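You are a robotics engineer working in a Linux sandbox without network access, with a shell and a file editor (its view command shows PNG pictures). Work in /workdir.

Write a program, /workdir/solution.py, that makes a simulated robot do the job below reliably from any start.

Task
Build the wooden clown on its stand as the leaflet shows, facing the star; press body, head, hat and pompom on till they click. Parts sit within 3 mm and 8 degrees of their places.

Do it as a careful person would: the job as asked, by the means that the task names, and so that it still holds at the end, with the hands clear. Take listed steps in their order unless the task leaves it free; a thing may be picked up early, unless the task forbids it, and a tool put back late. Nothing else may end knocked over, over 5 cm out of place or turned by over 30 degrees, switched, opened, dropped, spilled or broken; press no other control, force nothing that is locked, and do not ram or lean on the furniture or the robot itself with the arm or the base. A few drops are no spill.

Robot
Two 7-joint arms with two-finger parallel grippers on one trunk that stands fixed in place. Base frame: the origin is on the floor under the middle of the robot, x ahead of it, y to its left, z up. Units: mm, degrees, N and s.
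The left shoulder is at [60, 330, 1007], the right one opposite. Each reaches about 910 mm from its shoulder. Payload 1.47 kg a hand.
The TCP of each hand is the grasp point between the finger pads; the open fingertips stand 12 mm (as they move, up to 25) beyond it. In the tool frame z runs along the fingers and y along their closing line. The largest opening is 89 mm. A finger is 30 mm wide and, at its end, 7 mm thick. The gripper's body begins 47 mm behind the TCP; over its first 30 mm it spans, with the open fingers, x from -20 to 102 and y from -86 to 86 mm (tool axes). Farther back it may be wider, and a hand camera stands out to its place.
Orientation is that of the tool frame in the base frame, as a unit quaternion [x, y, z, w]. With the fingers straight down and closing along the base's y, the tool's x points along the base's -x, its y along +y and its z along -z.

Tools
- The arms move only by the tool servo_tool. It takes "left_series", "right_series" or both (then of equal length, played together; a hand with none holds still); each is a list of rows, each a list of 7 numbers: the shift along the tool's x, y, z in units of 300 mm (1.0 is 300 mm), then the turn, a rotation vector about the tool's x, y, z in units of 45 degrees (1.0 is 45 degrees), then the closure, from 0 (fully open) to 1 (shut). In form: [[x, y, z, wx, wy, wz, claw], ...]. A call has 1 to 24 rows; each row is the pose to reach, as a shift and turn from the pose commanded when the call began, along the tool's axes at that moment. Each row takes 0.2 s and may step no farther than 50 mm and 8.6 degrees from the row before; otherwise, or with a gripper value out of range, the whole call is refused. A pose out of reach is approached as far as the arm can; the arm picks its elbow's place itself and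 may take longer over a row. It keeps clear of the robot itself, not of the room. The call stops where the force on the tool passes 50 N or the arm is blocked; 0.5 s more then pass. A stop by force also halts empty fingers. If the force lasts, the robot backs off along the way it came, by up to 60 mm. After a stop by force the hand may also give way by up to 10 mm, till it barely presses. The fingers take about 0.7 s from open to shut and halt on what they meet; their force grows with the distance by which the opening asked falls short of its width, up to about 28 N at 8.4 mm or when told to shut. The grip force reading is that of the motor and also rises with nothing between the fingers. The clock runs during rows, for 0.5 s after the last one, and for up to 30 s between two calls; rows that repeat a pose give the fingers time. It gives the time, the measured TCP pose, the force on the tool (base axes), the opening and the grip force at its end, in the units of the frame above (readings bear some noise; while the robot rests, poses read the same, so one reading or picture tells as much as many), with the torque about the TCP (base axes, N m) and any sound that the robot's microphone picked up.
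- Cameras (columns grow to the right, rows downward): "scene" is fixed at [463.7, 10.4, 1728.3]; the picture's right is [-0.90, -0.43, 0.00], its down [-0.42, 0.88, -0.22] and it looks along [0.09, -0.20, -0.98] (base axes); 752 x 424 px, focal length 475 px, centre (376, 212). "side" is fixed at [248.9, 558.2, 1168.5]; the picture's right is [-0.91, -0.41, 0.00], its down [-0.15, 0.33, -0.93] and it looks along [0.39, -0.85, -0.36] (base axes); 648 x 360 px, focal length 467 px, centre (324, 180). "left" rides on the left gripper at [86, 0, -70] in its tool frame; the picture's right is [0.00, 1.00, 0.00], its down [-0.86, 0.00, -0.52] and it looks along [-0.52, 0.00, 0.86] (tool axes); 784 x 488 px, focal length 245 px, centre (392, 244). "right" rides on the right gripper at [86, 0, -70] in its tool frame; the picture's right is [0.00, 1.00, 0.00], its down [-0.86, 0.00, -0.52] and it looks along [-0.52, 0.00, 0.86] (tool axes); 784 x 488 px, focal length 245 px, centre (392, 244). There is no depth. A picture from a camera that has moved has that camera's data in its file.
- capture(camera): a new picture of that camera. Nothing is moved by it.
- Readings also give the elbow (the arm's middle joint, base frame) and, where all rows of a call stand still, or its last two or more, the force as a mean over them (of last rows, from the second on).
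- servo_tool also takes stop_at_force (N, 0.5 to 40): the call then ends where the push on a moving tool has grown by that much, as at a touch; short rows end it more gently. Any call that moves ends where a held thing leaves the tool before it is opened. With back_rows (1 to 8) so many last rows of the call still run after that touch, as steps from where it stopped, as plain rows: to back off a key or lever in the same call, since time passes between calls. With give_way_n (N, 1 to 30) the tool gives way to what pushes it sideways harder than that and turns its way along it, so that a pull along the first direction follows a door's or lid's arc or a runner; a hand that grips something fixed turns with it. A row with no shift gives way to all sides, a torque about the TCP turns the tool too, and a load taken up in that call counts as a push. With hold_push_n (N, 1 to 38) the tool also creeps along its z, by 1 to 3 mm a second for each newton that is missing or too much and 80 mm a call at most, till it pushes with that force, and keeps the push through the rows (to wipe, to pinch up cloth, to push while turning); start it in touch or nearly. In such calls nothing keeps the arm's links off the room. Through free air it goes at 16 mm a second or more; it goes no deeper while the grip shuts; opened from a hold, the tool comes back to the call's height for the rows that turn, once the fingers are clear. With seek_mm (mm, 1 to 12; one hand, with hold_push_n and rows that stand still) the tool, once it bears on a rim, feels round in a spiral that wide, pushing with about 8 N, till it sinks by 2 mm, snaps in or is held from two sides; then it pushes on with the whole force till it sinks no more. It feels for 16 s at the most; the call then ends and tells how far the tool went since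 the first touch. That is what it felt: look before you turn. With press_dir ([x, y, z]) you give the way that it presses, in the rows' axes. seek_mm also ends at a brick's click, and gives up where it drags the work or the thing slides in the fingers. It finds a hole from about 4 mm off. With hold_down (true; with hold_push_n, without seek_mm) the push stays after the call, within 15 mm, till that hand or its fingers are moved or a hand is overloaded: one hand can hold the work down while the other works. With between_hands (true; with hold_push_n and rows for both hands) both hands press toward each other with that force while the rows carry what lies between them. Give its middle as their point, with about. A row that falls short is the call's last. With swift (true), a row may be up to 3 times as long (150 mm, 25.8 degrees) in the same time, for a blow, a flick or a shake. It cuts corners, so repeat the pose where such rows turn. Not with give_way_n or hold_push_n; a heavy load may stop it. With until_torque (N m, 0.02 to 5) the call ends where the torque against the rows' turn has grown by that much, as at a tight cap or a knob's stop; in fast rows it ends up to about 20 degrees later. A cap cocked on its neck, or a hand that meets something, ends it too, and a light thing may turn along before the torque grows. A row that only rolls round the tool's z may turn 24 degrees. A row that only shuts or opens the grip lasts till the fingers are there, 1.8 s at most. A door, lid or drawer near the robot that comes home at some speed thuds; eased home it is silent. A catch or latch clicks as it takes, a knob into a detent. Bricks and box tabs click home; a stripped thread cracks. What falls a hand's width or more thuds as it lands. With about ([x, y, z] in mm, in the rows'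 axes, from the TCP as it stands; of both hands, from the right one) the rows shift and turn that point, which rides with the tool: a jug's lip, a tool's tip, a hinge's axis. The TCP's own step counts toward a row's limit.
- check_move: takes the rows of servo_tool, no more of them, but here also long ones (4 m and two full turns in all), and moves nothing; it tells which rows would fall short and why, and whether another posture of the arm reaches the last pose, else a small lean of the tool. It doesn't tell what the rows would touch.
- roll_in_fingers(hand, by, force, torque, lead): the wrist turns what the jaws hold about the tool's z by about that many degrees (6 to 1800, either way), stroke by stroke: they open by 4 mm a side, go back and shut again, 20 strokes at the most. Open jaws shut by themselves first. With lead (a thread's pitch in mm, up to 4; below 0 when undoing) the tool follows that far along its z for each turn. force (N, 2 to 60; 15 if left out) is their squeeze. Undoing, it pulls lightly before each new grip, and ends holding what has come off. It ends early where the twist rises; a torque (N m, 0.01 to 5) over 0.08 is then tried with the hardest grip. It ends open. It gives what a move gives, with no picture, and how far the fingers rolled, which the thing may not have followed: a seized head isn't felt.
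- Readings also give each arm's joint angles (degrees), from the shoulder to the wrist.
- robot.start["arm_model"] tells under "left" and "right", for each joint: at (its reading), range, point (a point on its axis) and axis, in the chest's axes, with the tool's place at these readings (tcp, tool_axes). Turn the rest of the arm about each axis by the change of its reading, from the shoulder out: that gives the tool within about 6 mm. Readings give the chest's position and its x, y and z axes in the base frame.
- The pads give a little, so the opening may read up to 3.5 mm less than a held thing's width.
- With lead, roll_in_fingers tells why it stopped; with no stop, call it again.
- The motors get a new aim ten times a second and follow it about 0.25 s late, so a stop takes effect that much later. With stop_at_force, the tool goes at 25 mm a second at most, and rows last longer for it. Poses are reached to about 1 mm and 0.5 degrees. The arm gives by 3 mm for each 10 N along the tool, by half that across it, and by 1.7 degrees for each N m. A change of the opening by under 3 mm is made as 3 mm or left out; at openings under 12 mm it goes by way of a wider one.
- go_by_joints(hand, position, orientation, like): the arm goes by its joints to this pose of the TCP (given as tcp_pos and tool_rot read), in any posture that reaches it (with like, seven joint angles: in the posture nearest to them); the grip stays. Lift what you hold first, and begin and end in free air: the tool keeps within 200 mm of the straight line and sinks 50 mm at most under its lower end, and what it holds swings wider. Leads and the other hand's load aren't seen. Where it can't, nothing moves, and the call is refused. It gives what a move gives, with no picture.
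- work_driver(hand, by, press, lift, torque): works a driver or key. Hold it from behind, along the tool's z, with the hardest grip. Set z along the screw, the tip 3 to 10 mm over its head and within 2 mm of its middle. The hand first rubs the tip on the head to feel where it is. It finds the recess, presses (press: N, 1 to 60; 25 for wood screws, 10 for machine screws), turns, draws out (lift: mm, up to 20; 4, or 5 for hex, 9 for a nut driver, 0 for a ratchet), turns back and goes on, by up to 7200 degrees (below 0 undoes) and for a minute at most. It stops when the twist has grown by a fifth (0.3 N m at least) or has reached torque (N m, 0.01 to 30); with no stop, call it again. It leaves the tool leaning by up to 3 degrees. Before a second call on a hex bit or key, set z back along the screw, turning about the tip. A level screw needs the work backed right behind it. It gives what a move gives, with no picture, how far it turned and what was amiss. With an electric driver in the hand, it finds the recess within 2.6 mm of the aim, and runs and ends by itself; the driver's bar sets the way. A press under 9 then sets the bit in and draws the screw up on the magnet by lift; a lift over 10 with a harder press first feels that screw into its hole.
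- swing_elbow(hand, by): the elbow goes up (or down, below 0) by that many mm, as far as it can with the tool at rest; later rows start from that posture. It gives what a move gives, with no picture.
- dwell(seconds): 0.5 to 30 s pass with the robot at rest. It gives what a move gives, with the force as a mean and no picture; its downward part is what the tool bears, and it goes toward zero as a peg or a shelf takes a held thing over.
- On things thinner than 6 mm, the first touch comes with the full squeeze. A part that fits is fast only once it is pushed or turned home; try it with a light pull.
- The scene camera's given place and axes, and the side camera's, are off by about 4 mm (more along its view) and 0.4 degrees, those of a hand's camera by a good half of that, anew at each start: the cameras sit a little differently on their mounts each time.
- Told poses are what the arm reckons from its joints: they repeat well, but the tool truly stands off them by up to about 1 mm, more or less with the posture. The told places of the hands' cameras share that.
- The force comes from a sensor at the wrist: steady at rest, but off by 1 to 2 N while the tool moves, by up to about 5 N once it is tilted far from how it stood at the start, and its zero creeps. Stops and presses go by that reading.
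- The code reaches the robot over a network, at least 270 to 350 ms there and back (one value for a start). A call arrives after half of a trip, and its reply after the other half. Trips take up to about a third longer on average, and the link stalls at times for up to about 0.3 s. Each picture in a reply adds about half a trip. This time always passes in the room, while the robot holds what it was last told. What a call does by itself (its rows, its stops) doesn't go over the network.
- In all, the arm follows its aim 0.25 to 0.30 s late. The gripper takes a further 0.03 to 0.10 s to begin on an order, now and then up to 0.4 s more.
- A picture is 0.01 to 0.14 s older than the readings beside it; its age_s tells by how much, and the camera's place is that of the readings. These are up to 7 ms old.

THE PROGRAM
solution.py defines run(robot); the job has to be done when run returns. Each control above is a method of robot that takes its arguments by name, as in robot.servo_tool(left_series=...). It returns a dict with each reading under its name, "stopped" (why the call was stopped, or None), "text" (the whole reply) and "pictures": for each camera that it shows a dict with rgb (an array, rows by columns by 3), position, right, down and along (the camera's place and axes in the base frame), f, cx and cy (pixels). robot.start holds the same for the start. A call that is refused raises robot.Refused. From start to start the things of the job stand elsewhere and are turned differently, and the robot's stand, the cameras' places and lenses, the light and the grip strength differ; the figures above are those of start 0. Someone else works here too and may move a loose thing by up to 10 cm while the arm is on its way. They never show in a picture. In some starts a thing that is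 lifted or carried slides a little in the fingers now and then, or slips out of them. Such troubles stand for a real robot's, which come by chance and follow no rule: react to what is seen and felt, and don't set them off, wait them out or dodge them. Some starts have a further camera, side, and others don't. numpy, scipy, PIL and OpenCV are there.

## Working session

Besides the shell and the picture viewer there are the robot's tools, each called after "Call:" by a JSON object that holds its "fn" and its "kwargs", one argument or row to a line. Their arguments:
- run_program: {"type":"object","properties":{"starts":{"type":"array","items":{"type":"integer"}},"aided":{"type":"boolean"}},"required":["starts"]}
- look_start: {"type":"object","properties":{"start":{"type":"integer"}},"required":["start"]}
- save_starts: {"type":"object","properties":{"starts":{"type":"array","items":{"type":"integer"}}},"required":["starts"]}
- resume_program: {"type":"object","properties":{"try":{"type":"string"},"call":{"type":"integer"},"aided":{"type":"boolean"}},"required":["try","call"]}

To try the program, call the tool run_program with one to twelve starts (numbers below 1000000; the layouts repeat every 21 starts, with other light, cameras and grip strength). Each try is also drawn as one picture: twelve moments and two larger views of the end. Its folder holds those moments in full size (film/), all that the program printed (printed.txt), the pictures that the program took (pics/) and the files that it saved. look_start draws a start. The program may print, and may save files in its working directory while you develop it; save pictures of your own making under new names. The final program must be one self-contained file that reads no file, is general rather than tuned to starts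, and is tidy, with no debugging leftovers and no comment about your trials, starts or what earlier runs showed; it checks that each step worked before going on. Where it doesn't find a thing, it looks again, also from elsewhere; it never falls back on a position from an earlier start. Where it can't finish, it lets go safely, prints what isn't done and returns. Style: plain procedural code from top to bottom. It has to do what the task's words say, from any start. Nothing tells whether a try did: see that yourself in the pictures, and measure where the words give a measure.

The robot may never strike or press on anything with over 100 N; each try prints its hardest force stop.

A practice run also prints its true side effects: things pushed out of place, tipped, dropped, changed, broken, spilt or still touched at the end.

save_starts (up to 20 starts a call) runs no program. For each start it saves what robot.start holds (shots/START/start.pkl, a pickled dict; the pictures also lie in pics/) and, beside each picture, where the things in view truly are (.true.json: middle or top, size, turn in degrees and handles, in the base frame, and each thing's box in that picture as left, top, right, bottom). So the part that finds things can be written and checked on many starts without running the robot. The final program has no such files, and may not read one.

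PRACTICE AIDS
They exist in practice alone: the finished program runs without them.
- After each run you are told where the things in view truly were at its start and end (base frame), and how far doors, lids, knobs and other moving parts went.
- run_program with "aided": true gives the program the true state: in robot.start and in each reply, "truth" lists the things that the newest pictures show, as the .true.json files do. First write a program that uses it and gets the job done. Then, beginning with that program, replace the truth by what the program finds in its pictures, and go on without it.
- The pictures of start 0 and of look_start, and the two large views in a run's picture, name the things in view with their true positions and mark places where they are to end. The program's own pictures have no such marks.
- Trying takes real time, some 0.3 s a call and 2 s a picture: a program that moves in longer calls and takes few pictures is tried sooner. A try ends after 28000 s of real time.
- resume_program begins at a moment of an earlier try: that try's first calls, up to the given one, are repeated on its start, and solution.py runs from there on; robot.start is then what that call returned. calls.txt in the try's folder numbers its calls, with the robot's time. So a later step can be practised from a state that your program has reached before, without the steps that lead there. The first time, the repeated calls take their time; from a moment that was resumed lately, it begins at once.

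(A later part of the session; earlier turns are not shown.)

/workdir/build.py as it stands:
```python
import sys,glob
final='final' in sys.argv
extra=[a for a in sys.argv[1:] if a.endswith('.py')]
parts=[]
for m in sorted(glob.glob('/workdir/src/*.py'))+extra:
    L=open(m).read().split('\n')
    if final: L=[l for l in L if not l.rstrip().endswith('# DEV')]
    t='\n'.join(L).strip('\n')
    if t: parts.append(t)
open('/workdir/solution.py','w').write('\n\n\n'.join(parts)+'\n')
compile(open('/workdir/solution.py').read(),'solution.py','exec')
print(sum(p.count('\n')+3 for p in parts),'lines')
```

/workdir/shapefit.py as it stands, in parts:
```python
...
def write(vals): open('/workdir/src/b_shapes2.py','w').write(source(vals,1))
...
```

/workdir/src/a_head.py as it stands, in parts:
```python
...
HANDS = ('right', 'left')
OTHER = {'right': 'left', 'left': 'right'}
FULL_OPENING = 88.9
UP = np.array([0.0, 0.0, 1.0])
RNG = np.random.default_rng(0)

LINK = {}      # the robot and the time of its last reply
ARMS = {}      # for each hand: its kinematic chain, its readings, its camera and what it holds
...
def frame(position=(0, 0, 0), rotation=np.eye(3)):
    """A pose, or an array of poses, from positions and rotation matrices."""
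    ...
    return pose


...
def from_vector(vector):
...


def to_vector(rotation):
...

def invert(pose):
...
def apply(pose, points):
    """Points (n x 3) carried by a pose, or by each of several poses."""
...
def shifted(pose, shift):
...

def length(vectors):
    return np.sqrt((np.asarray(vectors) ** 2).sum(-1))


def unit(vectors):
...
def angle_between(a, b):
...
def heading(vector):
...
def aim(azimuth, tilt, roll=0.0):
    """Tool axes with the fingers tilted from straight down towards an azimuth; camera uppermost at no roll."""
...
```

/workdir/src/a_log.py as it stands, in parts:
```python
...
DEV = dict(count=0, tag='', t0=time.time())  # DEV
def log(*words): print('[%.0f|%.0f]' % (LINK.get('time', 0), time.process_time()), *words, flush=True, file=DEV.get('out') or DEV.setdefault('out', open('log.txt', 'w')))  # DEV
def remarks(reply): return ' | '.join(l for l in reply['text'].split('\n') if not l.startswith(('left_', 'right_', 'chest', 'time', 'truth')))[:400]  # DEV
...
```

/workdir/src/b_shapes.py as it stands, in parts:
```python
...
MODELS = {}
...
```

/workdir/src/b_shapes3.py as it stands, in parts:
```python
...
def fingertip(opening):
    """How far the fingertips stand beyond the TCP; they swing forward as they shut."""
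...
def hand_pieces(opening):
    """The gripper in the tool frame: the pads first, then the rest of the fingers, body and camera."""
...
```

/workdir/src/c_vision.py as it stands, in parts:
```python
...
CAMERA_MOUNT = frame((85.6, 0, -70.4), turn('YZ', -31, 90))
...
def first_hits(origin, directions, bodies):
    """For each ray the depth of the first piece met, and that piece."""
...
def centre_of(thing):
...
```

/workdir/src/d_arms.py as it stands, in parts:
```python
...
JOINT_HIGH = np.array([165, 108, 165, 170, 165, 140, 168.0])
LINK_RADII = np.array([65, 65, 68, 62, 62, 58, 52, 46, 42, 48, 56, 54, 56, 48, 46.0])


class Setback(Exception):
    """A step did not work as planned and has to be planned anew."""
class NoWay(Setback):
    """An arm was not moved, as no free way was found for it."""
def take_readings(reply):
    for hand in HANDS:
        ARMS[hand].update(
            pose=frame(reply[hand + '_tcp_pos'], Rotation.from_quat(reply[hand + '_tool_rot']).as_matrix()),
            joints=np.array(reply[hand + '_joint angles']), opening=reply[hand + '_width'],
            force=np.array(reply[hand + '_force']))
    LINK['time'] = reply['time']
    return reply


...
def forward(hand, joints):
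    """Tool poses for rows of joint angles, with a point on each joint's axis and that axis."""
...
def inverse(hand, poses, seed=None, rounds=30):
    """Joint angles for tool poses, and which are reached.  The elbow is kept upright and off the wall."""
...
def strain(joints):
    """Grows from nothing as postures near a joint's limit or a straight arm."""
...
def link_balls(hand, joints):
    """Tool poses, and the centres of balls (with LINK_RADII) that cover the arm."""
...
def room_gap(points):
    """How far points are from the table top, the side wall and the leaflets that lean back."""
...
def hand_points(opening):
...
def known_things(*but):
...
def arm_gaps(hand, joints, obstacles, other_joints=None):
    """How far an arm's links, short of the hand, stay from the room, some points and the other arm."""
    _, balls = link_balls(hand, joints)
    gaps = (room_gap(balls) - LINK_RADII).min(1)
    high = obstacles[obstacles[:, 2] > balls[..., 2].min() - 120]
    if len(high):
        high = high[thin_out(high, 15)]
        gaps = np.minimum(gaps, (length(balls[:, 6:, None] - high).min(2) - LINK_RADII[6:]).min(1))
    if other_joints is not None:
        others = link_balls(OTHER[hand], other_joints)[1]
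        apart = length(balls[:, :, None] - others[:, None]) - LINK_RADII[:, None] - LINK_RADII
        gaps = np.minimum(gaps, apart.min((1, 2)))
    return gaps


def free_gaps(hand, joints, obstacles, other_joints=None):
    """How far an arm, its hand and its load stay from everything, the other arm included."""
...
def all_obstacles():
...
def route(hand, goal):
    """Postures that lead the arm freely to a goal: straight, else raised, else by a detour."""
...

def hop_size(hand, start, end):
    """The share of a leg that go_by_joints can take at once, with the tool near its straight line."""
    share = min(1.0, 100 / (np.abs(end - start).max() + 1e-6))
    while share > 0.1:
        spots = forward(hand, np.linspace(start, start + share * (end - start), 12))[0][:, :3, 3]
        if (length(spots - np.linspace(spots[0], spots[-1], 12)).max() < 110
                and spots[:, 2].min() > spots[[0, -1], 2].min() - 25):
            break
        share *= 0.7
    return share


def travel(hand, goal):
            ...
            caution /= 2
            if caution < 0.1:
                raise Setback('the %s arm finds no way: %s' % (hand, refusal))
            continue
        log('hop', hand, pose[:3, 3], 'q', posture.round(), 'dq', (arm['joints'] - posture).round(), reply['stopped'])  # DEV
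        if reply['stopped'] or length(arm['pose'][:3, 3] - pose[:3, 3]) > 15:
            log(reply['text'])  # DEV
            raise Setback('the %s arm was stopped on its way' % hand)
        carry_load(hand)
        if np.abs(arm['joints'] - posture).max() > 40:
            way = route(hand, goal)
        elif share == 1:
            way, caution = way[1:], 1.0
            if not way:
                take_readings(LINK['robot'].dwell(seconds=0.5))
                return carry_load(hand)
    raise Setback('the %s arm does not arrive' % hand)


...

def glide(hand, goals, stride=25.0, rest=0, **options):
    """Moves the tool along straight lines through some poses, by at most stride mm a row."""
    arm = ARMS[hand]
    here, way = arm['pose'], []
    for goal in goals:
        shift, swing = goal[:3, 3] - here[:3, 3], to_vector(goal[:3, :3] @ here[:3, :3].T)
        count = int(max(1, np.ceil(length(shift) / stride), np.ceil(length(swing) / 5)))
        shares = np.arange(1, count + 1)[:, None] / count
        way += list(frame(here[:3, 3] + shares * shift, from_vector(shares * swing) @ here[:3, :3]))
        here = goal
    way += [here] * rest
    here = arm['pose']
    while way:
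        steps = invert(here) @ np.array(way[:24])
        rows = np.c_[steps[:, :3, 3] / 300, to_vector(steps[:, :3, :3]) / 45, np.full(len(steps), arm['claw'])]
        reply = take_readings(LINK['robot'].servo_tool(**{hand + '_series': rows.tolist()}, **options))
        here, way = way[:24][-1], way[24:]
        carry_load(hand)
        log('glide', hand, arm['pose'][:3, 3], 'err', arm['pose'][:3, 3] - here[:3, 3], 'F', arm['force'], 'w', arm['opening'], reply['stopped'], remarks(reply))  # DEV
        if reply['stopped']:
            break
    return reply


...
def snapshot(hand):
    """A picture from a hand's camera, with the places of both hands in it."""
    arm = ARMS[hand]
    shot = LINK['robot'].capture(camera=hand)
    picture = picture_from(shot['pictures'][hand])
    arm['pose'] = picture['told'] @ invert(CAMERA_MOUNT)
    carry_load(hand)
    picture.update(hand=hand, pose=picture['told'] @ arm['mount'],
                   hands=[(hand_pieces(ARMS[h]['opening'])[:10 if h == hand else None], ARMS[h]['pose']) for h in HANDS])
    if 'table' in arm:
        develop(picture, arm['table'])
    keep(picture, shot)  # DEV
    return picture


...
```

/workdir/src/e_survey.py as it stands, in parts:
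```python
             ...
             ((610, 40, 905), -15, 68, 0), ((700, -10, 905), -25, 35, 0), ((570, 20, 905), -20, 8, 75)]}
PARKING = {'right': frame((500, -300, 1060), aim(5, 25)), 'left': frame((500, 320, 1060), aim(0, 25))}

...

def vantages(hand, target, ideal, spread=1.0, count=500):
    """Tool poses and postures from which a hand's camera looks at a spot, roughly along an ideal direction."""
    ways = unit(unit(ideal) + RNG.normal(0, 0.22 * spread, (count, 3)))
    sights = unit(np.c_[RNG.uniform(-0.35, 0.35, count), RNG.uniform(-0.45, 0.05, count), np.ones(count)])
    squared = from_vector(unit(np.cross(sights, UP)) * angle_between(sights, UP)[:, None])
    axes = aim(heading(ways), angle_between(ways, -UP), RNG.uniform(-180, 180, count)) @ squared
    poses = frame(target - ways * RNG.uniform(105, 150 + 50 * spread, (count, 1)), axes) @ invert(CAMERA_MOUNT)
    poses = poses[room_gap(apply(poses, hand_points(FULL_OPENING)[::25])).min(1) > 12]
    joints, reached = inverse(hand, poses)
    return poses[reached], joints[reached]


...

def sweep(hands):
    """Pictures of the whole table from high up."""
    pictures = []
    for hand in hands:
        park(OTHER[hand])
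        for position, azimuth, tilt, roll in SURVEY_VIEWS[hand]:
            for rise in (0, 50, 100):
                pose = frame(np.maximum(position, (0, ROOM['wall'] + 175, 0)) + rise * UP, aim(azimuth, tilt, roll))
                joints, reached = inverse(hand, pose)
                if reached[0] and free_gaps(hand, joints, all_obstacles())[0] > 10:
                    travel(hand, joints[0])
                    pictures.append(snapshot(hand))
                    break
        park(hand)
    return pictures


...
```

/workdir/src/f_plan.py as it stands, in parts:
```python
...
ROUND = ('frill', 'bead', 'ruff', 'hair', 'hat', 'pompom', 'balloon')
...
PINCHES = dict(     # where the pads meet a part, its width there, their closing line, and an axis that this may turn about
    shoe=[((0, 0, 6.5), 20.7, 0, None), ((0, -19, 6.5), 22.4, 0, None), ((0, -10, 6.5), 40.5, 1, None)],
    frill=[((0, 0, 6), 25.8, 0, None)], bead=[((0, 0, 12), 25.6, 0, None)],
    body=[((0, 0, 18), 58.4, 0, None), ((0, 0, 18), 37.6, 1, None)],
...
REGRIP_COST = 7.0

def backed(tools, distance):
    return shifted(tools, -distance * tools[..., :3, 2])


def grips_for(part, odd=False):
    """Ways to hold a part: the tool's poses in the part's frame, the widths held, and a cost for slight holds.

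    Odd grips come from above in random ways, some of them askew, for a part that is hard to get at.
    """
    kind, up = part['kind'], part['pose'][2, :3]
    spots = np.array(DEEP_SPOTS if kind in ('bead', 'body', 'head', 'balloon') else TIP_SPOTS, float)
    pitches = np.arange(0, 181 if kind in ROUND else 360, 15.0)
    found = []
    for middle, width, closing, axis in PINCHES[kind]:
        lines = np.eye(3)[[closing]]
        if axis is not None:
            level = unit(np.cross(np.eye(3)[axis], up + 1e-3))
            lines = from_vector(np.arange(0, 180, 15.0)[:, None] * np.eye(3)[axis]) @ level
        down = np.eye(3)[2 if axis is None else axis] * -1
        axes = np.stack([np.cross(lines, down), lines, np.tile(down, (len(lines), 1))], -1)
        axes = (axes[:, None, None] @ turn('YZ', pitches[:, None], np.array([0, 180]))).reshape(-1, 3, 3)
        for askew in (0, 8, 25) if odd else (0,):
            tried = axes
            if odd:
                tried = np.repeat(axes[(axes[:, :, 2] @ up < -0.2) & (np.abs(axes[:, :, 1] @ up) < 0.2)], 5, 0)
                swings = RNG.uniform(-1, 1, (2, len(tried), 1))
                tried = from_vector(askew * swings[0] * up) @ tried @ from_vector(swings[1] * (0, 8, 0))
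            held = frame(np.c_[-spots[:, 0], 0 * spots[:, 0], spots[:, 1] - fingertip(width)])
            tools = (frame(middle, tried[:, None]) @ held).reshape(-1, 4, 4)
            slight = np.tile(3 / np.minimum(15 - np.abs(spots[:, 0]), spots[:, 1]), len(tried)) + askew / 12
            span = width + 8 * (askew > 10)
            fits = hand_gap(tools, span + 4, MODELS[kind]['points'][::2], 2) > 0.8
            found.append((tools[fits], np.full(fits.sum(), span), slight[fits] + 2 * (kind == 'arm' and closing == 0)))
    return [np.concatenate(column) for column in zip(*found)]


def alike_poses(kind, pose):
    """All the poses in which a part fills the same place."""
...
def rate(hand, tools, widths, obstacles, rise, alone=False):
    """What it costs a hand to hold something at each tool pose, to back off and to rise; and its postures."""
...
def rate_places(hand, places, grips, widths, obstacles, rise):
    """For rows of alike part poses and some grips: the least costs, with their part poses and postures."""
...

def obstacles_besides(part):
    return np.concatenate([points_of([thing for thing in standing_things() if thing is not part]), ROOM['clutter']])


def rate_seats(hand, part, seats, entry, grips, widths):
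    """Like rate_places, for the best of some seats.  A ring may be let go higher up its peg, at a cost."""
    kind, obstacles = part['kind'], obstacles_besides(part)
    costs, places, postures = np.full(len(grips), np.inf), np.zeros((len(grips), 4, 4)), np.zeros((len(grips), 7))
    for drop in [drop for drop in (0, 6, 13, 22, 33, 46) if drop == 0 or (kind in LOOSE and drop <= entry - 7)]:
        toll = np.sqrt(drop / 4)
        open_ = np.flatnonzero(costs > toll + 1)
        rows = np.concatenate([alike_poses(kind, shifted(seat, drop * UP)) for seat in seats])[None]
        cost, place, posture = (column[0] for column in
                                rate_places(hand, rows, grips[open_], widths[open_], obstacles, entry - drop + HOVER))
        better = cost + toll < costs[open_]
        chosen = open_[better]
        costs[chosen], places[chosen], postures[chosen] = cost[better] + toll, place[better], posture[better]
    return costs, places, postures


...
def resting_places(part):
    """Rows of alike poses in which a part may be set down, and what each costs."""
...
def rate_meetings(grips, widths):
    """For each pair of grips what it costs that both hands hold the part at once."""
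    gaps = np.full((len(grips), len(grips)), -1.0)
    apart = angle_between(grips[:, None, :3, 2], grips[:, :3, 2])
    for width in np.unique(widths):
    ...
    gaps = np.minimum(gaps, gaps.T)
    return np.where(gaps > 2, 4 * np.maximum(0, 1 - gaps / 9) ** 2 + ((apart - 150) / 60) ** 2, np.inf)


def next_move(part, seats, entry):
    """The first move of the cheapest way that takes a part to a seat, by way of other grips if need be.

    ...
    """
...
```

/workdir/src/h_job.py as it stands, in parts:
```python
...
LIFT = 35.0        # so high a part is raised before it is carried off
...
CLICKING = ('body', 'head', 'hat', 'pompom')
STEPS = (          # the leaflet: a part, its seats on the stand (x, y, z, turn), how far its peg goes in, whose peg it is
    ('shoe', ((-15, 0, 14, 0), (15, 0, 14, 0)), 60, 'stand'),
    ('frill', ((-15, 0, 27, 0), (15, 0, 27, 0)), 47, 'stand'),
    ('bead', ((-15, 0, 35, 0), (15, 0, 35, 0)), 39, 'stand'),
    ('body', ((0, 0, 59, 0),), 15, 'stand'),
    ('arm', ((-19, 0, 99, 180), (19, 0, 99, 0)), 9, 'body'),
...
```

```bash
cd /workdir && cat > /tmp/x1.py <<'EOF'
def run(robot):
    LINK['robot']=robot
    def show(tag,r):
        take_readings(r); a=ARMS['right']; print(tag,'t%.1f'%r['time'],a['pose'][:3,3],to_vector(a['pose'][:3,:3]@R0.T),a['force'],a['opening'],r['stopped'],remarks(r).split(']',1)[-1][:300])
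    for h in HANDS: ARMS[h]={}
    take_readings(robot.start); R0=ARMS['right']['pose'][:3,:3]
    show('start',robot.start)
    def mv(d,n,claw=1.0,**k):
        s=ARMS['right']['pose'][:3,:3].T@np.array(d,float)
        try: show(str(d)+str({a:b for a,b in k.items() if a!='press_dir'}),robot.servo_tool(right_series=[[*(s*min(i+1,n)/n/300),0,0,0,claw] for i in range(n+2)],**k))
        except robot.Refused as e: print('refused',e)
    down=(R0.T@-UP).tolist()
    mv((0,0,0),10,hold_push_n=10,press_dir=down); show('dwell',robot.dwell(seconds=1))
    mv((0,0,0),10,hold_push_n=14,press_dir=down,give_way_n=2); show('dwell',robot.dwell(seconds=1))
    mv((0,0,0),15,hold_push_n=18,press_dir=down); show('dwell',robot.dwell(seconds=1))
    mv((0,0,0),15,hold_push_n=24,press_dir=down); show('dwell',robot.dwell(seconds=1))
    mv((0,0,0),1,0.45); show('dwell',robot.dwell(seconds=2))
    mv((0,0,1),1,0.45); mv((0,0,5),2,0.45)
EOF
python3 build.py /tmp/x1.py
```

```text
1905 lines
```

Call:
{"fn": "resume_program", "kwargs": {
  "try": "010_start12",
  "call": 509,
  "aided": true
}}

```text
start 12: the program ran to its end; ended at 948 s after 12 calls; force stops 0; side effects: none; picture: runs/012_start12/film.png
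truly, at the start (base frame, mm): doll stand middle [700.0, -145.0, 777.0], turned -90.0 degrees; clown shoe middle [776.0, -308.0, 747.0], turned -132.0 degrees; ankle frill middle [650.0, -52.0, 744.0], turned -60.0 degrees; striped leg bead middle [560.0, 121.0, 752.0], turned -8.0 degrees; clown arm middle [613.0, -110.0, 745.0], turned 32.0 degrees; clown shoe middle [805.0, -83.0, 747.0], turned 122.0 degrees; ankle frill middle [565.0, -444.0, 744.0], turned -180.0 degrees; striped leg bead middle [594.0, -215.0, 752.0], turned -74.0 degrees; clown arm middle [747.0, -229.0, 745.0], turned 134.0 degrees; neck ruff middle [626.0, -293.0, 744.0], turned -80.0 degrees; yarn hair ring middle [798.0, -166.0, 744.0], turned -35.0 degrees; wooden balloon middle [725.0, 17.0, 801.0], turned -90.0 degrees; clown body middle [654.0, -451.0, 759.0], turned -116.0 degrees; clown head middle [560.0, -306.0, 756.0], turned 2.0 degrees; clown hat middle [573.0, -162.0, 756.0], turned 29.0 degrees; pompom middle [693.0, -51.0, 748.0], turned 95.0 degrees
truly, at the end (base frame, mm): doll stand middle [701.0, -145.0, 777.0], turned -91.0 degrees; clown shoe middle [692.0, -130.0, 760.0], turned -91.0 degrees; ankle frill middle [701.0, -160.0, 771.0], turned 1.0 degrees; striped leg bead middle [701.0, -160.0, 787.0], turned -152.0 degrees; clown arm middle [613.0, -110.0, 745.0], turned 32.0 degrees; clown shoe middle [691.0, -162.0, 760.0], turned -79.0 degrees; ankle frill middle [702.0, -130.0, 771.0], turned -98.0 degrees; striped leg bead middle [702.0, -130.0, 787.0], turned 109.0 degrees; clown arm middle [747.0, -229.0, 745.0], turned 134.0 degrees; neck ruff middle [626.0, -293.0, 744.0], turned -80.0 degrees; yarn hair ring middle [798.0, -166.0, 744.0], turned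 -35.0 degrees; wooden balloon middle [725.0, 17.0, 801.0], turned -90.0 degrees; clown body middle [701.0, -145.0, 837.0], turned -92.0 degrees; clown head middle [560.0, -306.0, 756.0], turned 2.0 degrees; clown hat middle [573.0, -162.0, 756.0], turned 29.0 degrees; pompom middle [693.0, -51.0, 748.0], turned 95.0 degrees
start t915.9 [ 699.4 -151.8  837.8] [0. 0. 0.] [-1.1 -0.3  3.1] 37.4 None 
(0, 0, 0){'hold_push_n': 10} t919.3 [ 699.9 -151.6  837.6] [ 0.2 -0.   0.1] [-2.8 -1.   8.7] 37.4 None 
dwell t921.1 [ 700.  -151.6  837.7] [ 0.2 -0.   0.1] [-2.3 -0.8  8.5] 37.4 None 
(0, 0, 0){'hold_push_n': 14, 'give_way_n': 2} t924.4 [ 699.8 -151.7  837.6] [ 0.3 -0.4 -0.1] [-0.4  0.4 12.8] 37.4 None 
dwell t926.2 [ 699.9 -151.8  837.6] [ 0.3 -0.4 -0.1] [-0.4  0.  12.9] 37.4 None 
(0, 0, 0){'hold_push_n': 18} t930.4 [ 700.  -151.9  836.3] [ 0.4 -0.5 -0. ] [-3.8 -1.8 18.8] 37.4 None  | heard: snap
dwell t932.3 [ 700.1 -151.9  836.2] [ 0.4 -0.5 -0. ] [-3.5 -1.7 18.8] 37.4 None 
(0, 0, 0){'hold_push_n': 24} t936.6 [ 700.9 -151.1  830.3] [ 0.4 -0.5  0.1] [-5.6 -1.5 22.2] 37.1 None 
dwell t938.4 [ 701.1 -151.   829.8] [ 0.5 -0.6  0.1] [-5.  -1.3 21.9] 37.1 None 
(0, 0, 0){} t941.7 [ 700.8 -151.2  829. ] [-0.  -0.   0.1] [ 0.   0.1 -0.1] 49.0 None 
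dwell t944.5 [ 700.8 -151.1  828.9] [-0.  -0.   0.1] [-0.2  0.2  0. ] 49.0 None 
(0, 0, 1){} t946.0 [ 697.  -152.   813.8] [-0.  -0.   0.1] [-0.4  0.   0. ] 49.0 None 
(0, 0, 5){} t947.7 [ 697.3 -152.1  818.7] [-0.  -0.   0.1] [-0.1  0.   0.1] 49.0 None
```

```bash
cd /workdir && python3 - <<'EOF'
import json,glob
seen={}
for f in glob.glob('shots/12/pics/*.true.json')+glob.glob('shots/12/*.true.json'):
    d=json.load(open(f)); d=d if isinstance(d,list) else d.get('things',d)
    for t in d: seen[(t['name'],tuple(t['centre']))]=t
for t in seen.values(): print(t['name'],t['centre'],t['size'],t['yaw'],t['tilt'])
EOF
grep -v -E "\] (hop|picture|  candidate|glide)" runs/010_start12/log.txt | cut -c1-260 | sed -n 141,165p; grep -n "stop" runs/010_start12/log.txt | grep glide | cut -c1-330 | head
```

```text
doll stand [700.0, -145.0, 777.0] [112.0, 84.0, 74.0] -90.0 0
clown shoe [776.0, -308.0, 747.0] [23.0, 41.0, 13.0] -132.0 0
ankle frill [650.0, -52.0, 744.0] [26.0, 26.0, 8.0] -60.0 0
striped leg bead [560.0, 121.0, 752.0] [26.0, 26.0, 24.0] -8.0 0
clown arm [613.0, -110.0, 745.0] [52.0, 16.0, 25.0] 32.0 67
clown shoe [805.0, -83.0, 747.0] [23.0, 41.0, 13.0] 122.0 0
ankle frill [565.0, -444.0, 744.0] [26.0, 26.0, 8.0] -180.0 0
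striped leg bead [594.0, -215.0, 752.0] [26.0, 26.0, 24.0] -74.0 0
clown arm [747.0, -229.0, 745.0] [52.0, 16.0, 25.0] 134.0 67
neck ruff [626.0, -293.0, 744.0] [53.0, 53.0, 8.0] -80.0 0
yarn hair ring [798.0, -166.0, 744.0] [44.0, 44.0, 8.0] -35.0 0
wooden balloon [725.0, 17.0, 801.0] [27.0, 27.0, 115.0] -90.0 5
clown body [654.0, -451.0, 759.0] [57.0, 38.0, 76.0] -116.0 90
clown head [560.0, -306.0, 756.0] [46.0, 52.0, 60.0] 2.0 116
clown hat [573.0, -162.0, 756.0] [29.0, 29.0, 33.0] 29.0 0
pompom [693.0, -51.0, 748.0] [17.0, 17.0, 16.0] 95.0 0
[1025|171] descended arm short 0.7 of 9.0 F [ 0.7  0.6 -1.1]
[1029|171] placed arm support 0.81 off [ 0.6  0.5 -1.3] [-0.   3.1 -0.9] <err [-0.8 -1.   1. ] tilt 3/6 yaw 0> stand moved [-0.4  0.4  0.1] TRUE [ 37.    0.6 100. ] size [52.0, 16.0, 25.0] tilt 6 yaw -1
[1060|173] inspected arm score 1.50 <err [-0.9  1.4  1.3] tilt 66/67 yaw 1>
[1060|175] plan arm right total 10.8 first 1.5 then pass grips 3444 125
[1060|175] == arm pick right tilt 16 width 15.0
[1071|175] still there? arm score 1.60 support 0.89 moved [-0. -0.  0.] [0.1 0.3 0.8] <err [-0.9  1.4  1.4] tilt 65/67 yaw 2>
[1079|175] hold arm support 0.81 shift [-0.2  0.6  1.3] turn [ 0.5 -2.8 -1.7] spread [0.92, 1.45, 1.6, 2.81, 2.56, 0.88] <err [-1.5  1.2 -1.8] tilt 65/92 yaw 2> []
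[1079|178] plan arm right total 9.4 first 0.0 then pass grips 3445 122
[1079|178] == arm pass left tilt 60 width 13.6
[1079|181] meeting [ 629.  -241.5  829.4] cost 5.4 75 tools [array([-0.3,  0.6, -0.7]), array([ 0.4, -0.8, -0.5])]
[1098|181] hold arm support 0.71 shift [ 0.6  0.5 -0.2] turn [ 0.9  1.3 -1.6] spread [0.35, 0.72, 0.36, 1.97, 2.47, 1.6] <err [-1.4  3.1  0.6] tilt 27/43 yaw 3> []
[1098|181] taker sees [-0.3  0.1  0.3]
[1108|181] hold arm support 0.65 shift [-1.1 -0.   2. ] turn [10.5 -9.4  8.8] spread [0.58, 0.48, 0.36, 1.17, 1.73, 1.67] <err [-1.8  3.6  0.8] tilt 41/52 yaw 7> []
[1108|182] plan arm left total 0.4 first 0.0 then mount grips 3407 1
[1108|182] == arm mount left tilt 55 width 13.6
[1122|182] still there? stand score 1.20 support 0.86 moved [ 0.5 -0.1  0. ] [0.  0.  0.1] <err [0.  0.7 0.1] tilt 0/0 yaw 0>
[1140|184] hold arm support 0.73 shift [-1.1 -0.1  2.1] turn [13.2  2.4 10.3] spread [0.35, 0.3, 0.34, 0.53, 1.12, 0.69] <err [0.2 2.  0.8] tilt 17/19 yaw 2> [('stand', np.float64(0.91), '<err [-0.   0.8  0.1] tilt 0/0 yaw 0>'), ('body', np.float64(0.82), '<er
[1145|184] above <err [0.  2.  1.7] tilt 0/4 yaw 1> <err [-0.2  0.8  0.4] tilt 0/0 yaw -0>
[1148|184] descended arm short 0.5 of 8.999999999999886 F [ 0.   0.6 -0.4]
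[1151|184] placed arm support 0.83 off [ 0.7  0.5 -0.3] [-0.2  2.8 -1.4] <err [-0.1  1.3  2. ] tilt 3/6 yaw 1> stand moved [ 0.5 -0.4 -0. ] TRUE [-38.    0.3 100. ] size [52.0, 16.0, 25.0] tilt 6 yaw 178
[1151|185] plan ruff right total 1.0 first 1.0 then mount grips 78 12
[1151|185] == ruff pick right tilt 45 width 53.0
[1170|186] still there? ruff score 1.69 support 0.96 moved [-0.3 -0.  -0. ] [-0.   0.   0.2] <err [ 0.5  1.  -0.1] tilt 0/0 yaw 0>
[1178|186] hold ruff support 0.83 shift [ 0.1 -0.1  1. ] turn [-0.   1.  -0.7] spread [0.34, 0.29, 0.97, 2.45, 2.41, 3.32] <err [ 0.7  0.6 -0.5] tilt 1/0 yaw 0> []
[1178|186] plan ruff right total 0.0 first 0.0 then mount grips 79 1
506:[750|140] glide right [ 660.2 -453.4  801.1] err [ 0.2 -0.3  0. ] F [ 0.1 -0.1 -0.4] w 27.7 stopped in row 5 (right hand): the held thing left the tool; the commanded pose is now the measured one right joints allow a turn about the tool's z of: [280.0, -310.0] | stopped in row 5 (right hand): the held thing left the tool; th
555:[834|161] glide right [ 707.  -382.4  766.5] err [ 0.3 -0.4  2. ] F [-0.2  0.   0.5] w 56.9 stopped in row 4 (right hand): the force on the tool changed by as much as was asked; the commanded pose now lies on the row's line, as far along as the tool got right joints allow a turn about the tool's z of: [300.0, -290.0] | stopp
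556:[835|161] glide right [ 706.3 -381.8  766.3] err [-0.4  0.2  1.8] F [ 0.2 -0.3  0.7] w 56.9 stopped in row 1 (right hand): the force on the tool changed by as much as was asked; the commanded pose now lies on the row's line, as far along as the tool got right joints allow a turn about the tool's z of: [300.0, -290.0] | stopp
```

```bash
cd /workdir && cp -r src /tmp/src_v1 && python3 - <<'EOF'
import re
def sub(f,a,b,n=1):
    s=open(f).read(); assert s.count(a)>=1,(f,a); 
    assert n!=1 or s.count(a)==1,(f,a,s.count(a))
    open(f,'w').write(s.replace(a,b))
f='src/d_arms.py'
sub(f,"""    LINK['time'] = reply['time']
""","""    LINK['time'] = reply['time']  # DEV
    heard = reply.get('text', '').partition('heard:')[2].partition('\\n')[0]
    if heard: log('HEARD', heard)  # DEV
    LINK['clicks'] = LINK.get('clicks', 0) + ('snap' in heard or 'click' in heard)
""")
sub(f,"""    _, balls = link_balls(hand, joints)
""","""    poses, balls = link_balls(hand, joints)
""")
sub(f,"""        others = link_balls(OTHER[hand], other_joints)[1]
        apart = length(balls[:, :, None] - others[:, None]) - LINK_RADII[:, None] - LINK_RADII
        gaps = np.minimum(gaps, apart.min((1, 2)))
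""","""        other_poses, others = link_balls(OTHER[hand], other_joints)
        apart = length(balls[:, :, None] - others[:, None]) - LINK_RADII[:, None] - LINK_RADII
        gaps = np.minimum(gaps, apart.min((1, 2)))
        for tools, links in ((poses, others), (other_poses, balls)):
            for back, radius in ((0, 35), (70, 60)):
                apart = length(backed(tools, back)[:, None, :3, 3] - links) - LINK_RADII - radius
                gaps = np.minimum(gaps, apart[:, :-2].min(1))
""")
s=open(f).read()
a=s.index("def hop_size"); b=s.index("def glide")
s=s[:a]+'''def hop_size(hand, start, end, most):
    """The share of a leg that go_by_joints can take at once, with the tool near its straight line."""
    hops = np.ceil(np.abs(end - start).max() / most + 1e-6)
    while hops < 10:
        spots = forward(hand, np.linspace(start, start + (end - start) / hops, 12))[0][:, :3, 3]
        if (length(spots - np.linspace(spots[0], spots[-1], 12)).max() < 110
                and spots[:, 2].min() > spots[[0, -1], 2].min() - 25):
            break
        hops += 1
    return 1 / hops


def travel(hand, goal):
    """Takes an arm to a posture through free air."""
    arm, most = ARMS[hand], 100.0
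    way = route(hand, goal)
    for _ in range(60):
        share = hop_size(hand, arm['joints'], way[0], most)
        hop = share * (way[0] - arm['joints'])
        posture = arm['joints'] + hop
        pose = forward(hand, posture)[0][0]
        try:
            reply = take_readings(LINK['robot'].go_by_joints(
                hand=hand, position=pose[:3, 3].tolist(), like=posture.tolist(),
                orientation=Rotation.from_matrix(pose[:3, :3]).as_quat().tolist()))
            most = min(100.0, 1.3 * most)
        except LINK['robot'].Refused as refusal:
            log('refused', hand, arm['joints'], posture, 'other', ARMS[OTHER[hand]]['joints'], refusal)  # DEV
            if np.abs(hop).max() > 15:
                most = 0.6 * np.abs(hop).max()
                continue
            reply = glide(hand, [pose], stop_at_force=10)
        log('hop', hand, pose[:3, 3], 'q', posture.round(), 'dq', (arm['joints'] - posture).round(), reply['stopped'])  # DEV
        carry_load(hand, reply)
        if reply['stopped'] or length(arm['pose'][:3, 3] - pose[:3, 3]) > 15:
            log('STOPPED', remarks(reply), arm['pose'][:3, 3], pose[:3, 3])  # DEV
            raise Setback('the %s arm was stopped on its way' % hand)
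        if np.abs(arm['joints'] - posture).max() > 40:
            way = route(hand, goal)
        elif share == 1:
            way = way[1:]
            if not way:
                return carry_load(hand, take_readings(LINK['robot'].dwell(seconds=0.5)))
    raise Setback('the %s arm does not arrive' % hand)


def carry_load(hand, reply):
    """Moves what a hand holds along with it, and notices when it is gone."""
    arm = ARMS[hand]
    part = arm['load']
    if part is None:
        return
    if 'left the tool' in (reply['stopped'] or ''):
        take_readings(LINK['robot'].dwell(seconds=2))
    part['pose'] = arm['pose'] @ arm['grip']
    if arm['opening'] < EMPTY:
        arm['load'] = None
        part.update(lost=True, fallen=True)
        raise Setback('the %s slipped out of the %s hand' % (part['kind'], hand))


'''+s[b:]
s=s.replace("""        carry_load(hand)
        log('glide', hand, arm['pose'][:3, 3], 'err', arm['pose'][:3, 3] - here[:3, 3], 'F', arm['force'], 'w', arm['opening'], reply['stopped'], remarks(reply))  # DEV
""","""        log('glide', hand, arm['pose'][:3, 3], 'err', arm['pose'][:3, 3] - here[:3, 3], 'F', arm['force'], 'w', arm['opening'], (reply['stopped'] or '')[:90])  # DEV
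        carry_load(hand, reply)
""")
s=s.replace("""    arm['pose'] = picture['told'] @ invert(CAMERA_MOUNT)
    carry_load(hand)
""","""    arm['pose'] = picture['told'] @ invert(CAMERA_MOUNT)
    carry_load(hand, shot)
""")
s=s.replace("""LINK_RADII = np.array([65, 65, 68, 62, 62, 58, 52, 46, 42, 48, 56, 54, 56, 48, 46.0])
""","""LINK_RADII = np.array([65, 65, 68, 62, 62, 58, 52, 46, 42, 48, 56, 54, 56, 48, 46.0])
EMPTY = 1.5            # fingers that shut further than this hold nothing
""")
open(f,'w').write(s)

f='src/a_head.py'
sub(f,"""def length(vectors):""","""def backed(tools, distance):
    return shifted(tools, -distance * tools[..., :3, 2])


def length(vectors):""")
sub(f,"LINK = {}      # the robot and the time of its last reply","LINK = {}      # the robot, and how many clicks it has heard")
f='src/f_plan.py'
sub(f,"""def backed(tools, distance):
    return shifted(tools, -distance * tools[..., :3, 2])


""","")
f='src/e_survey.py'
sub(f,"PARKING = {'right': frame((500, -300, 1060), aim(5, 25)), 'left': frame((500, 320, 1060), aim(0, 25))}",
      "PARKING = {'right': frame((400, -330, 1090), aim(5, 20)), 'left': frame((420, 380, 1080), aim(0, 20))}")
s=open(f).read()
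a=s.index("def vantages"); b=s.index("def sweep")
s=s[:a]+'''def vantages(hand, target, ideal, spread, apart, count=700):
    """Free postures from which a hand's camera looks at a spot about along a direction; the eye's places; costs."""
    ways = unit(unit(ideal) + RNG.normal(0, 0.22 * spread, (count, 3)))
    sights = unit(np.c_[RNG.uniform(-0.35, 0.35, count), RNG.uniform(-0.45, 0.05, count), np.ones(count)])
    squared = from_vector(unit(np.cross(sights, UP)) * angle_between(sights, UP)[:, None])
    axes = aim(heading(ways), angle_between(ways, -UP), RNG.uniform(-180, 180, count)) @ squared
    eyes = target - ways * RNG.uniform(105, 150 + 50 * spread, (count, 1))
    poses = frame(eyes, axes) @ invert(CAMERA_MOUNT)
    joints, reached = inverse(hand, poses)
    heights = room_gap(apply(poses, hand_points(FULL_OPENING)[::25])).min(1)
    costs = (angle_between(ways, ideal) / 25 + length(target - eyes) / 50 + np.maximum(0, 55 - heights) / 30
             + np.abs(joints - ARMS[hand]['joints']).max(1) / 120 + 2 * strain(joints))
    for picture in apart:
        costs += np.maximum(0, 65 - angle_between(ways, target - picture['pose'][:3, 3])) / 12
    order, obstacles, free = np.argsort(costs), all_obstacles(), []
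    order = order[(reached & (heights > 18))[order]]
    while len(order) and len(free) < 25:
        free += list(order[:40][free_gaps(hand, joints[order[:40]], obstacles) > 18])
        order = order[40:]
    return joints[free], eyes[free], costs[free]


def watch(hand, target, ideal, things=(), apart=()):
    """Takes a picture from a free place that shows a spot and some things well, and not as other pictures do."""
    other = ARMS[OTHER[hand]]
    marks = [apply(thing['pose'], MODELS[thing['kind']]['points']) for thing in things] + [target[None]]
    marks = np.concatenate([points[np.argsort(length(points - target))[:200:10]] for points in marks])
    bodies = [(hand_pieces(other['opening']), other['pose'])] + [
        (MODELS[thing['kind']]['core'], thing['pose']) for thing in known_things(*things)
        if length(centre_of(thing) - target) < 150]
    joints, eyes, costs = map(np.concatenate, zip(*[vantages(hand, target, ideal, spread, apart) for spread in (1, 3)]))
    costs += [4 * (first_hits(eye, marks - eye, bodies)[0] < 0.97).mean() for eye in eyes]
    for i in np.argsort(costs)[:8]:
        try:
            travel(hand, joints[i])
        except NoWay:
            continue
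        log('watch', hand, 'cost %.1f of %d' % (costs[i], len(costs)), 'range %.0f slope %.0f' % (length(eyes[i] - target), angle_between(target - eyes[i], -UP)))  # DEV
        return snapshot(hand)
    raise NoWay('the %s hand finds no place to look from' % hand)


'''+s[b:]
open(f,'w').write(s)

f='src/f_plan.py'
s=open(f).read()
a=s.index("def next_move")
s=s[:a]+'''def first_holds(part):
    """Grips with their widths and slightness, and for each hand the costs, part poses and postures of starting so."""
    grips, widths, slight = grips_for(part)
    hand = holder_of(part)
    if hand:
        grips, widths = np.r_[[invert(ARMS[hand]['grip'])], grips], np.r_[ARMS[hand]['width'], widths]
        costs = np.r_[0, np.full(len(slight), np.inf)]
        return grips, widths, np.r_[np.inf, slight], {hand: [costs], OTHER[hand]: [costs + np.inf]}
    lying, obstacles = alike_poses(part['kind'], part['pose'])[None], obstacles_besides(part)
    for odd in (False, True):
        if odd:
            grips, widths, slight = map(np.concatenate, zip((grips, widths, slight), grips_for(part, odd)))
        picks = {hand: [column[0] for column in rate_places(hand, lying, grips, widths, obstacles, LIFT)]
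                 for hand in HANDS}
        for hand in HANDS:
            picks[hand][0] += slight + part.get('misses', 0) * RNG.random(len(grips))
        if min(picks[hand][0].min() for hand in HANDS) < 4.5 or part['kind'] in ROUND:
            break
    return grips, widths, slight, picks


def plan_moves(part, seats):
    """The cheapest way that takes a part to a seat, by way of other grips if need be, up to where it is let go.

    A move names an action ('pick', 'pass', 'set down' or 'mount'), the hand, the grip with its
    width and, except for passing, the part's pose and the arm's posture.
    """
    grips, widths, slight, picks = first_holds(part)
    index = np.flatnonzero(np.isfinite(np.minimum(*[picks[hand][0] for hand in HANDS])))
    if not len(index):
        raise Setback('no hand can grip the %s where it is' % part['kind'])
    for regrip in (False, True):
        if regrip:
            spare = RNG.permutation(np.flatnonzero(np.isfinite(slight[:len(grips_for(part)[0])])))[:900]
            ranks = [picks[hand][0] for hand in HANDS] + [np.full(len(grips), np.inf) for hand in HANDS]
            for hand, rank in zip(HANDS, ranks[2:]):
                rank[spare] = rate_seats(hand, part, seats, grips[spare], widths[spare])[0] + slight[spare]
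            best = [np.argsort(rank + 1.5 * RNG.random(len(rank)))[:min(50, np.isfinite(rank).sum())] for rank in ranks]
            index = np.unique(np.concatenate(best + [spare[:50]]))
        mounts = {hand: rate_seats(hand, part, seats, grips[index], widths[index]) for hand in HANDS}
        ways = {hand: mounts[hand][0][None] for hand in HANDS}
        if regrip:
            places, tolls = resting_places(part)
            rests = {hand: rate_places(hand, places, grips[index], widths[index], obstacles_besides(part), LIFT)
                     for hand in HANDS}
            meetings = rate_meetings(grips[index], widths[index])
            for _ in range(3):
                onward = {hand: ways[hand].min(0) + slight[index] + REGRIP_COST for hand in HANDS}
                from_rest = tolls + np.minimum(*[(rests[hand][0] + onward[hand]).min(1) for hand in HANDS])
                ways = {hand: np.r_[mounts[hand][0][None], meetings.T + onward[OTHER[hand]][:, None],
                                    rests[hand][0] + from_rest[:, None]] for hand in HANDS}
        totals = np.array([picks[hand][0][index] + ways[hand].min(0) for hand in HANDS])
        if totals.min() < REGRIP_COST + 3 * (not holder_of(part)):
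            break
    if not np.isfinite(totals.min()):
        raise Setback('no way is found to bring the %s to its place' % part['kind'])
    hand, i = HANDS[totals.min(1).argmin()], totals.min(0).argmin()
    log('plan', part['kind'], hand, 'total %.1f' % totals.min(), 'first %.1f' % picks[hand][0][index[i]], 'grips', len(grips), len(index))  # DEV
    moves = [] if holder_of(part) else [move_of('pick', hand, grips, widths, picks[hand], index[i])]
    while 0 < ways[hand][:, i].argmin() <= len(index):
        hand, i = OTHER[hand], ways[hand][:, i].argmin() - 1
        moves.append(dict(action='pass', hand=hand, grip=grips[index[i]], width=widths[index[i]]))
    row = ways[hand][:, i].argmin() - 1 - len(index)
    action, rated = ('mount', mounts[hand]) if row < 0 else ('set down', [column[row] for column in rests[hand]])
    return moves + [move_of(action, hand, grips[index], widths[index], rated, i)]


def move_of(action, hand, grips, widths, rated, i):
    return dict(action=action, hand=hand, grip=grips[i], width=widths[i], place=rated[1][i], posture=rated[2][i])


def plan_touch(part, grips, widths, slight, goal):
    """The best of some grips for taking a placed part where it is, and moving it a little to a goal."""
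    lying, obstacles = alike_poses(part['kind'], part['pose'])[None], obstacles_besides(part)
    change, choices = goal @ invert(part['pose']), []
    for hand in HANDS:
        rated = [column[0] for column in rate_places(hand, lying, grips, widths, obstacles, 0)]
        costs = rated[0] + slight + part.get('misses', 0) * RNG.random(len(grips))
        live = np.flatnonzero(np.isfinite(costs))
        costs[live] += rate(hand, change @ rated[1][live] @ grips[live], widths[live], obstacles, 0)[0]
        choices.append((costs.min(), move_of('pick', hand, grips, widths, rated, costs.argmin())))
    cost, move = min(choices, key=lambda choice: choice[0])
    log('plan touch', part['kind'], move['hand'], 'cost %.1f' % cost, 'tilt %.0f' % angle_between((move['place'] @ move['grip'])[:3, 2], -UP))  # DEV
    if not np.isfinite(cost):
        raise Setback('no hand gets at the %s in its place' % part['kind'])
    return move


def pressing_grips(kind):
    """Grips of the peg on top of a part in which the lowest edges of the fingertips bear on the part."""
    height, width = CLICKING[kind]
    azimuths, tilts, rolls = np.array(np.meshgrid(np.arange(0, 1 if kind in ROUND else 360, 15.0),
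                                                  np.arange(10, 51, 10.0), (0.0, 180.0))).reshape(3, -1)
    corners = np.c_[np.where(rolls == 0, -14, 14), 0 * rolls, 0 * rolls + fingertip(width)]
    grips = frame((height + 1.2) * UP, aim(azimuths, tilts, rolls)) @ frame(-corners)
    return grips, np.full(len(grips), width), tilts / 15
'''
s=s.replace('''def rate_seats(hand, part, seats, entry, grips, widths):
    """Like rate_places, for the best of some seats.  A ring may be let go higher up its peg, at a cost."""
    kind, obstacles = part['kind'], obstacles_besides(part)
''','''def rate_seats(hand, part, seats, grips, widths):
    """Like rate_places, for the best of some seats.  A ring may be let go higher up its peg, at a cost."""
    kind, obstacles, entry = part['kind'], obstacles_besides(part), STEPS[part['kind']]['entry']
''')
s=s.replace("        toll = np.sqrt(drop / 4)\n","        toll = np.sqrt(drop / 4) * (1 if kind in ROUND else 2.5)\n")
s=s.replace('''def obstacles_besides(part):''','''def holder_of(part):
    return next((hand for hand in HANDS if ARMS[hand]['load'] is part), None)


def obstacles_besides(part):''')
s=s.replace("return np.where(gaps > 2, 4 *","return np.where(gaps > 2.5, 4 *")
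s=s.replace("""    shoe=[((0, 0, 6.5), 20.7, 0, None), ((0, -19, 6.5), 22.4, 0, None), ((0, -10, 6.5), 40.5, 1, None)],
""","""    shoe=[((0, 0, 6.5), 20.7, 0, None), ((0, -19, 6.5), 22.4, 0, None), ((0, -10, 6.5), 40.5, 1, None)],
""")
s=s.replace("""slight[fits] + 2 * (kind == 'arm' and closing == 0)))""","""slight[fits] + awkward))""")
s=s.replace("""        lines = np.eye(3)[[closing]]
""","""        lines, awkward = np.eye(3)[[closing]], 2 * (kind == 'arm' and (closing == 0 or middle[0] < 10))
""")
open(f,'w').write(s)
EOF
```

```text
(no output)
```

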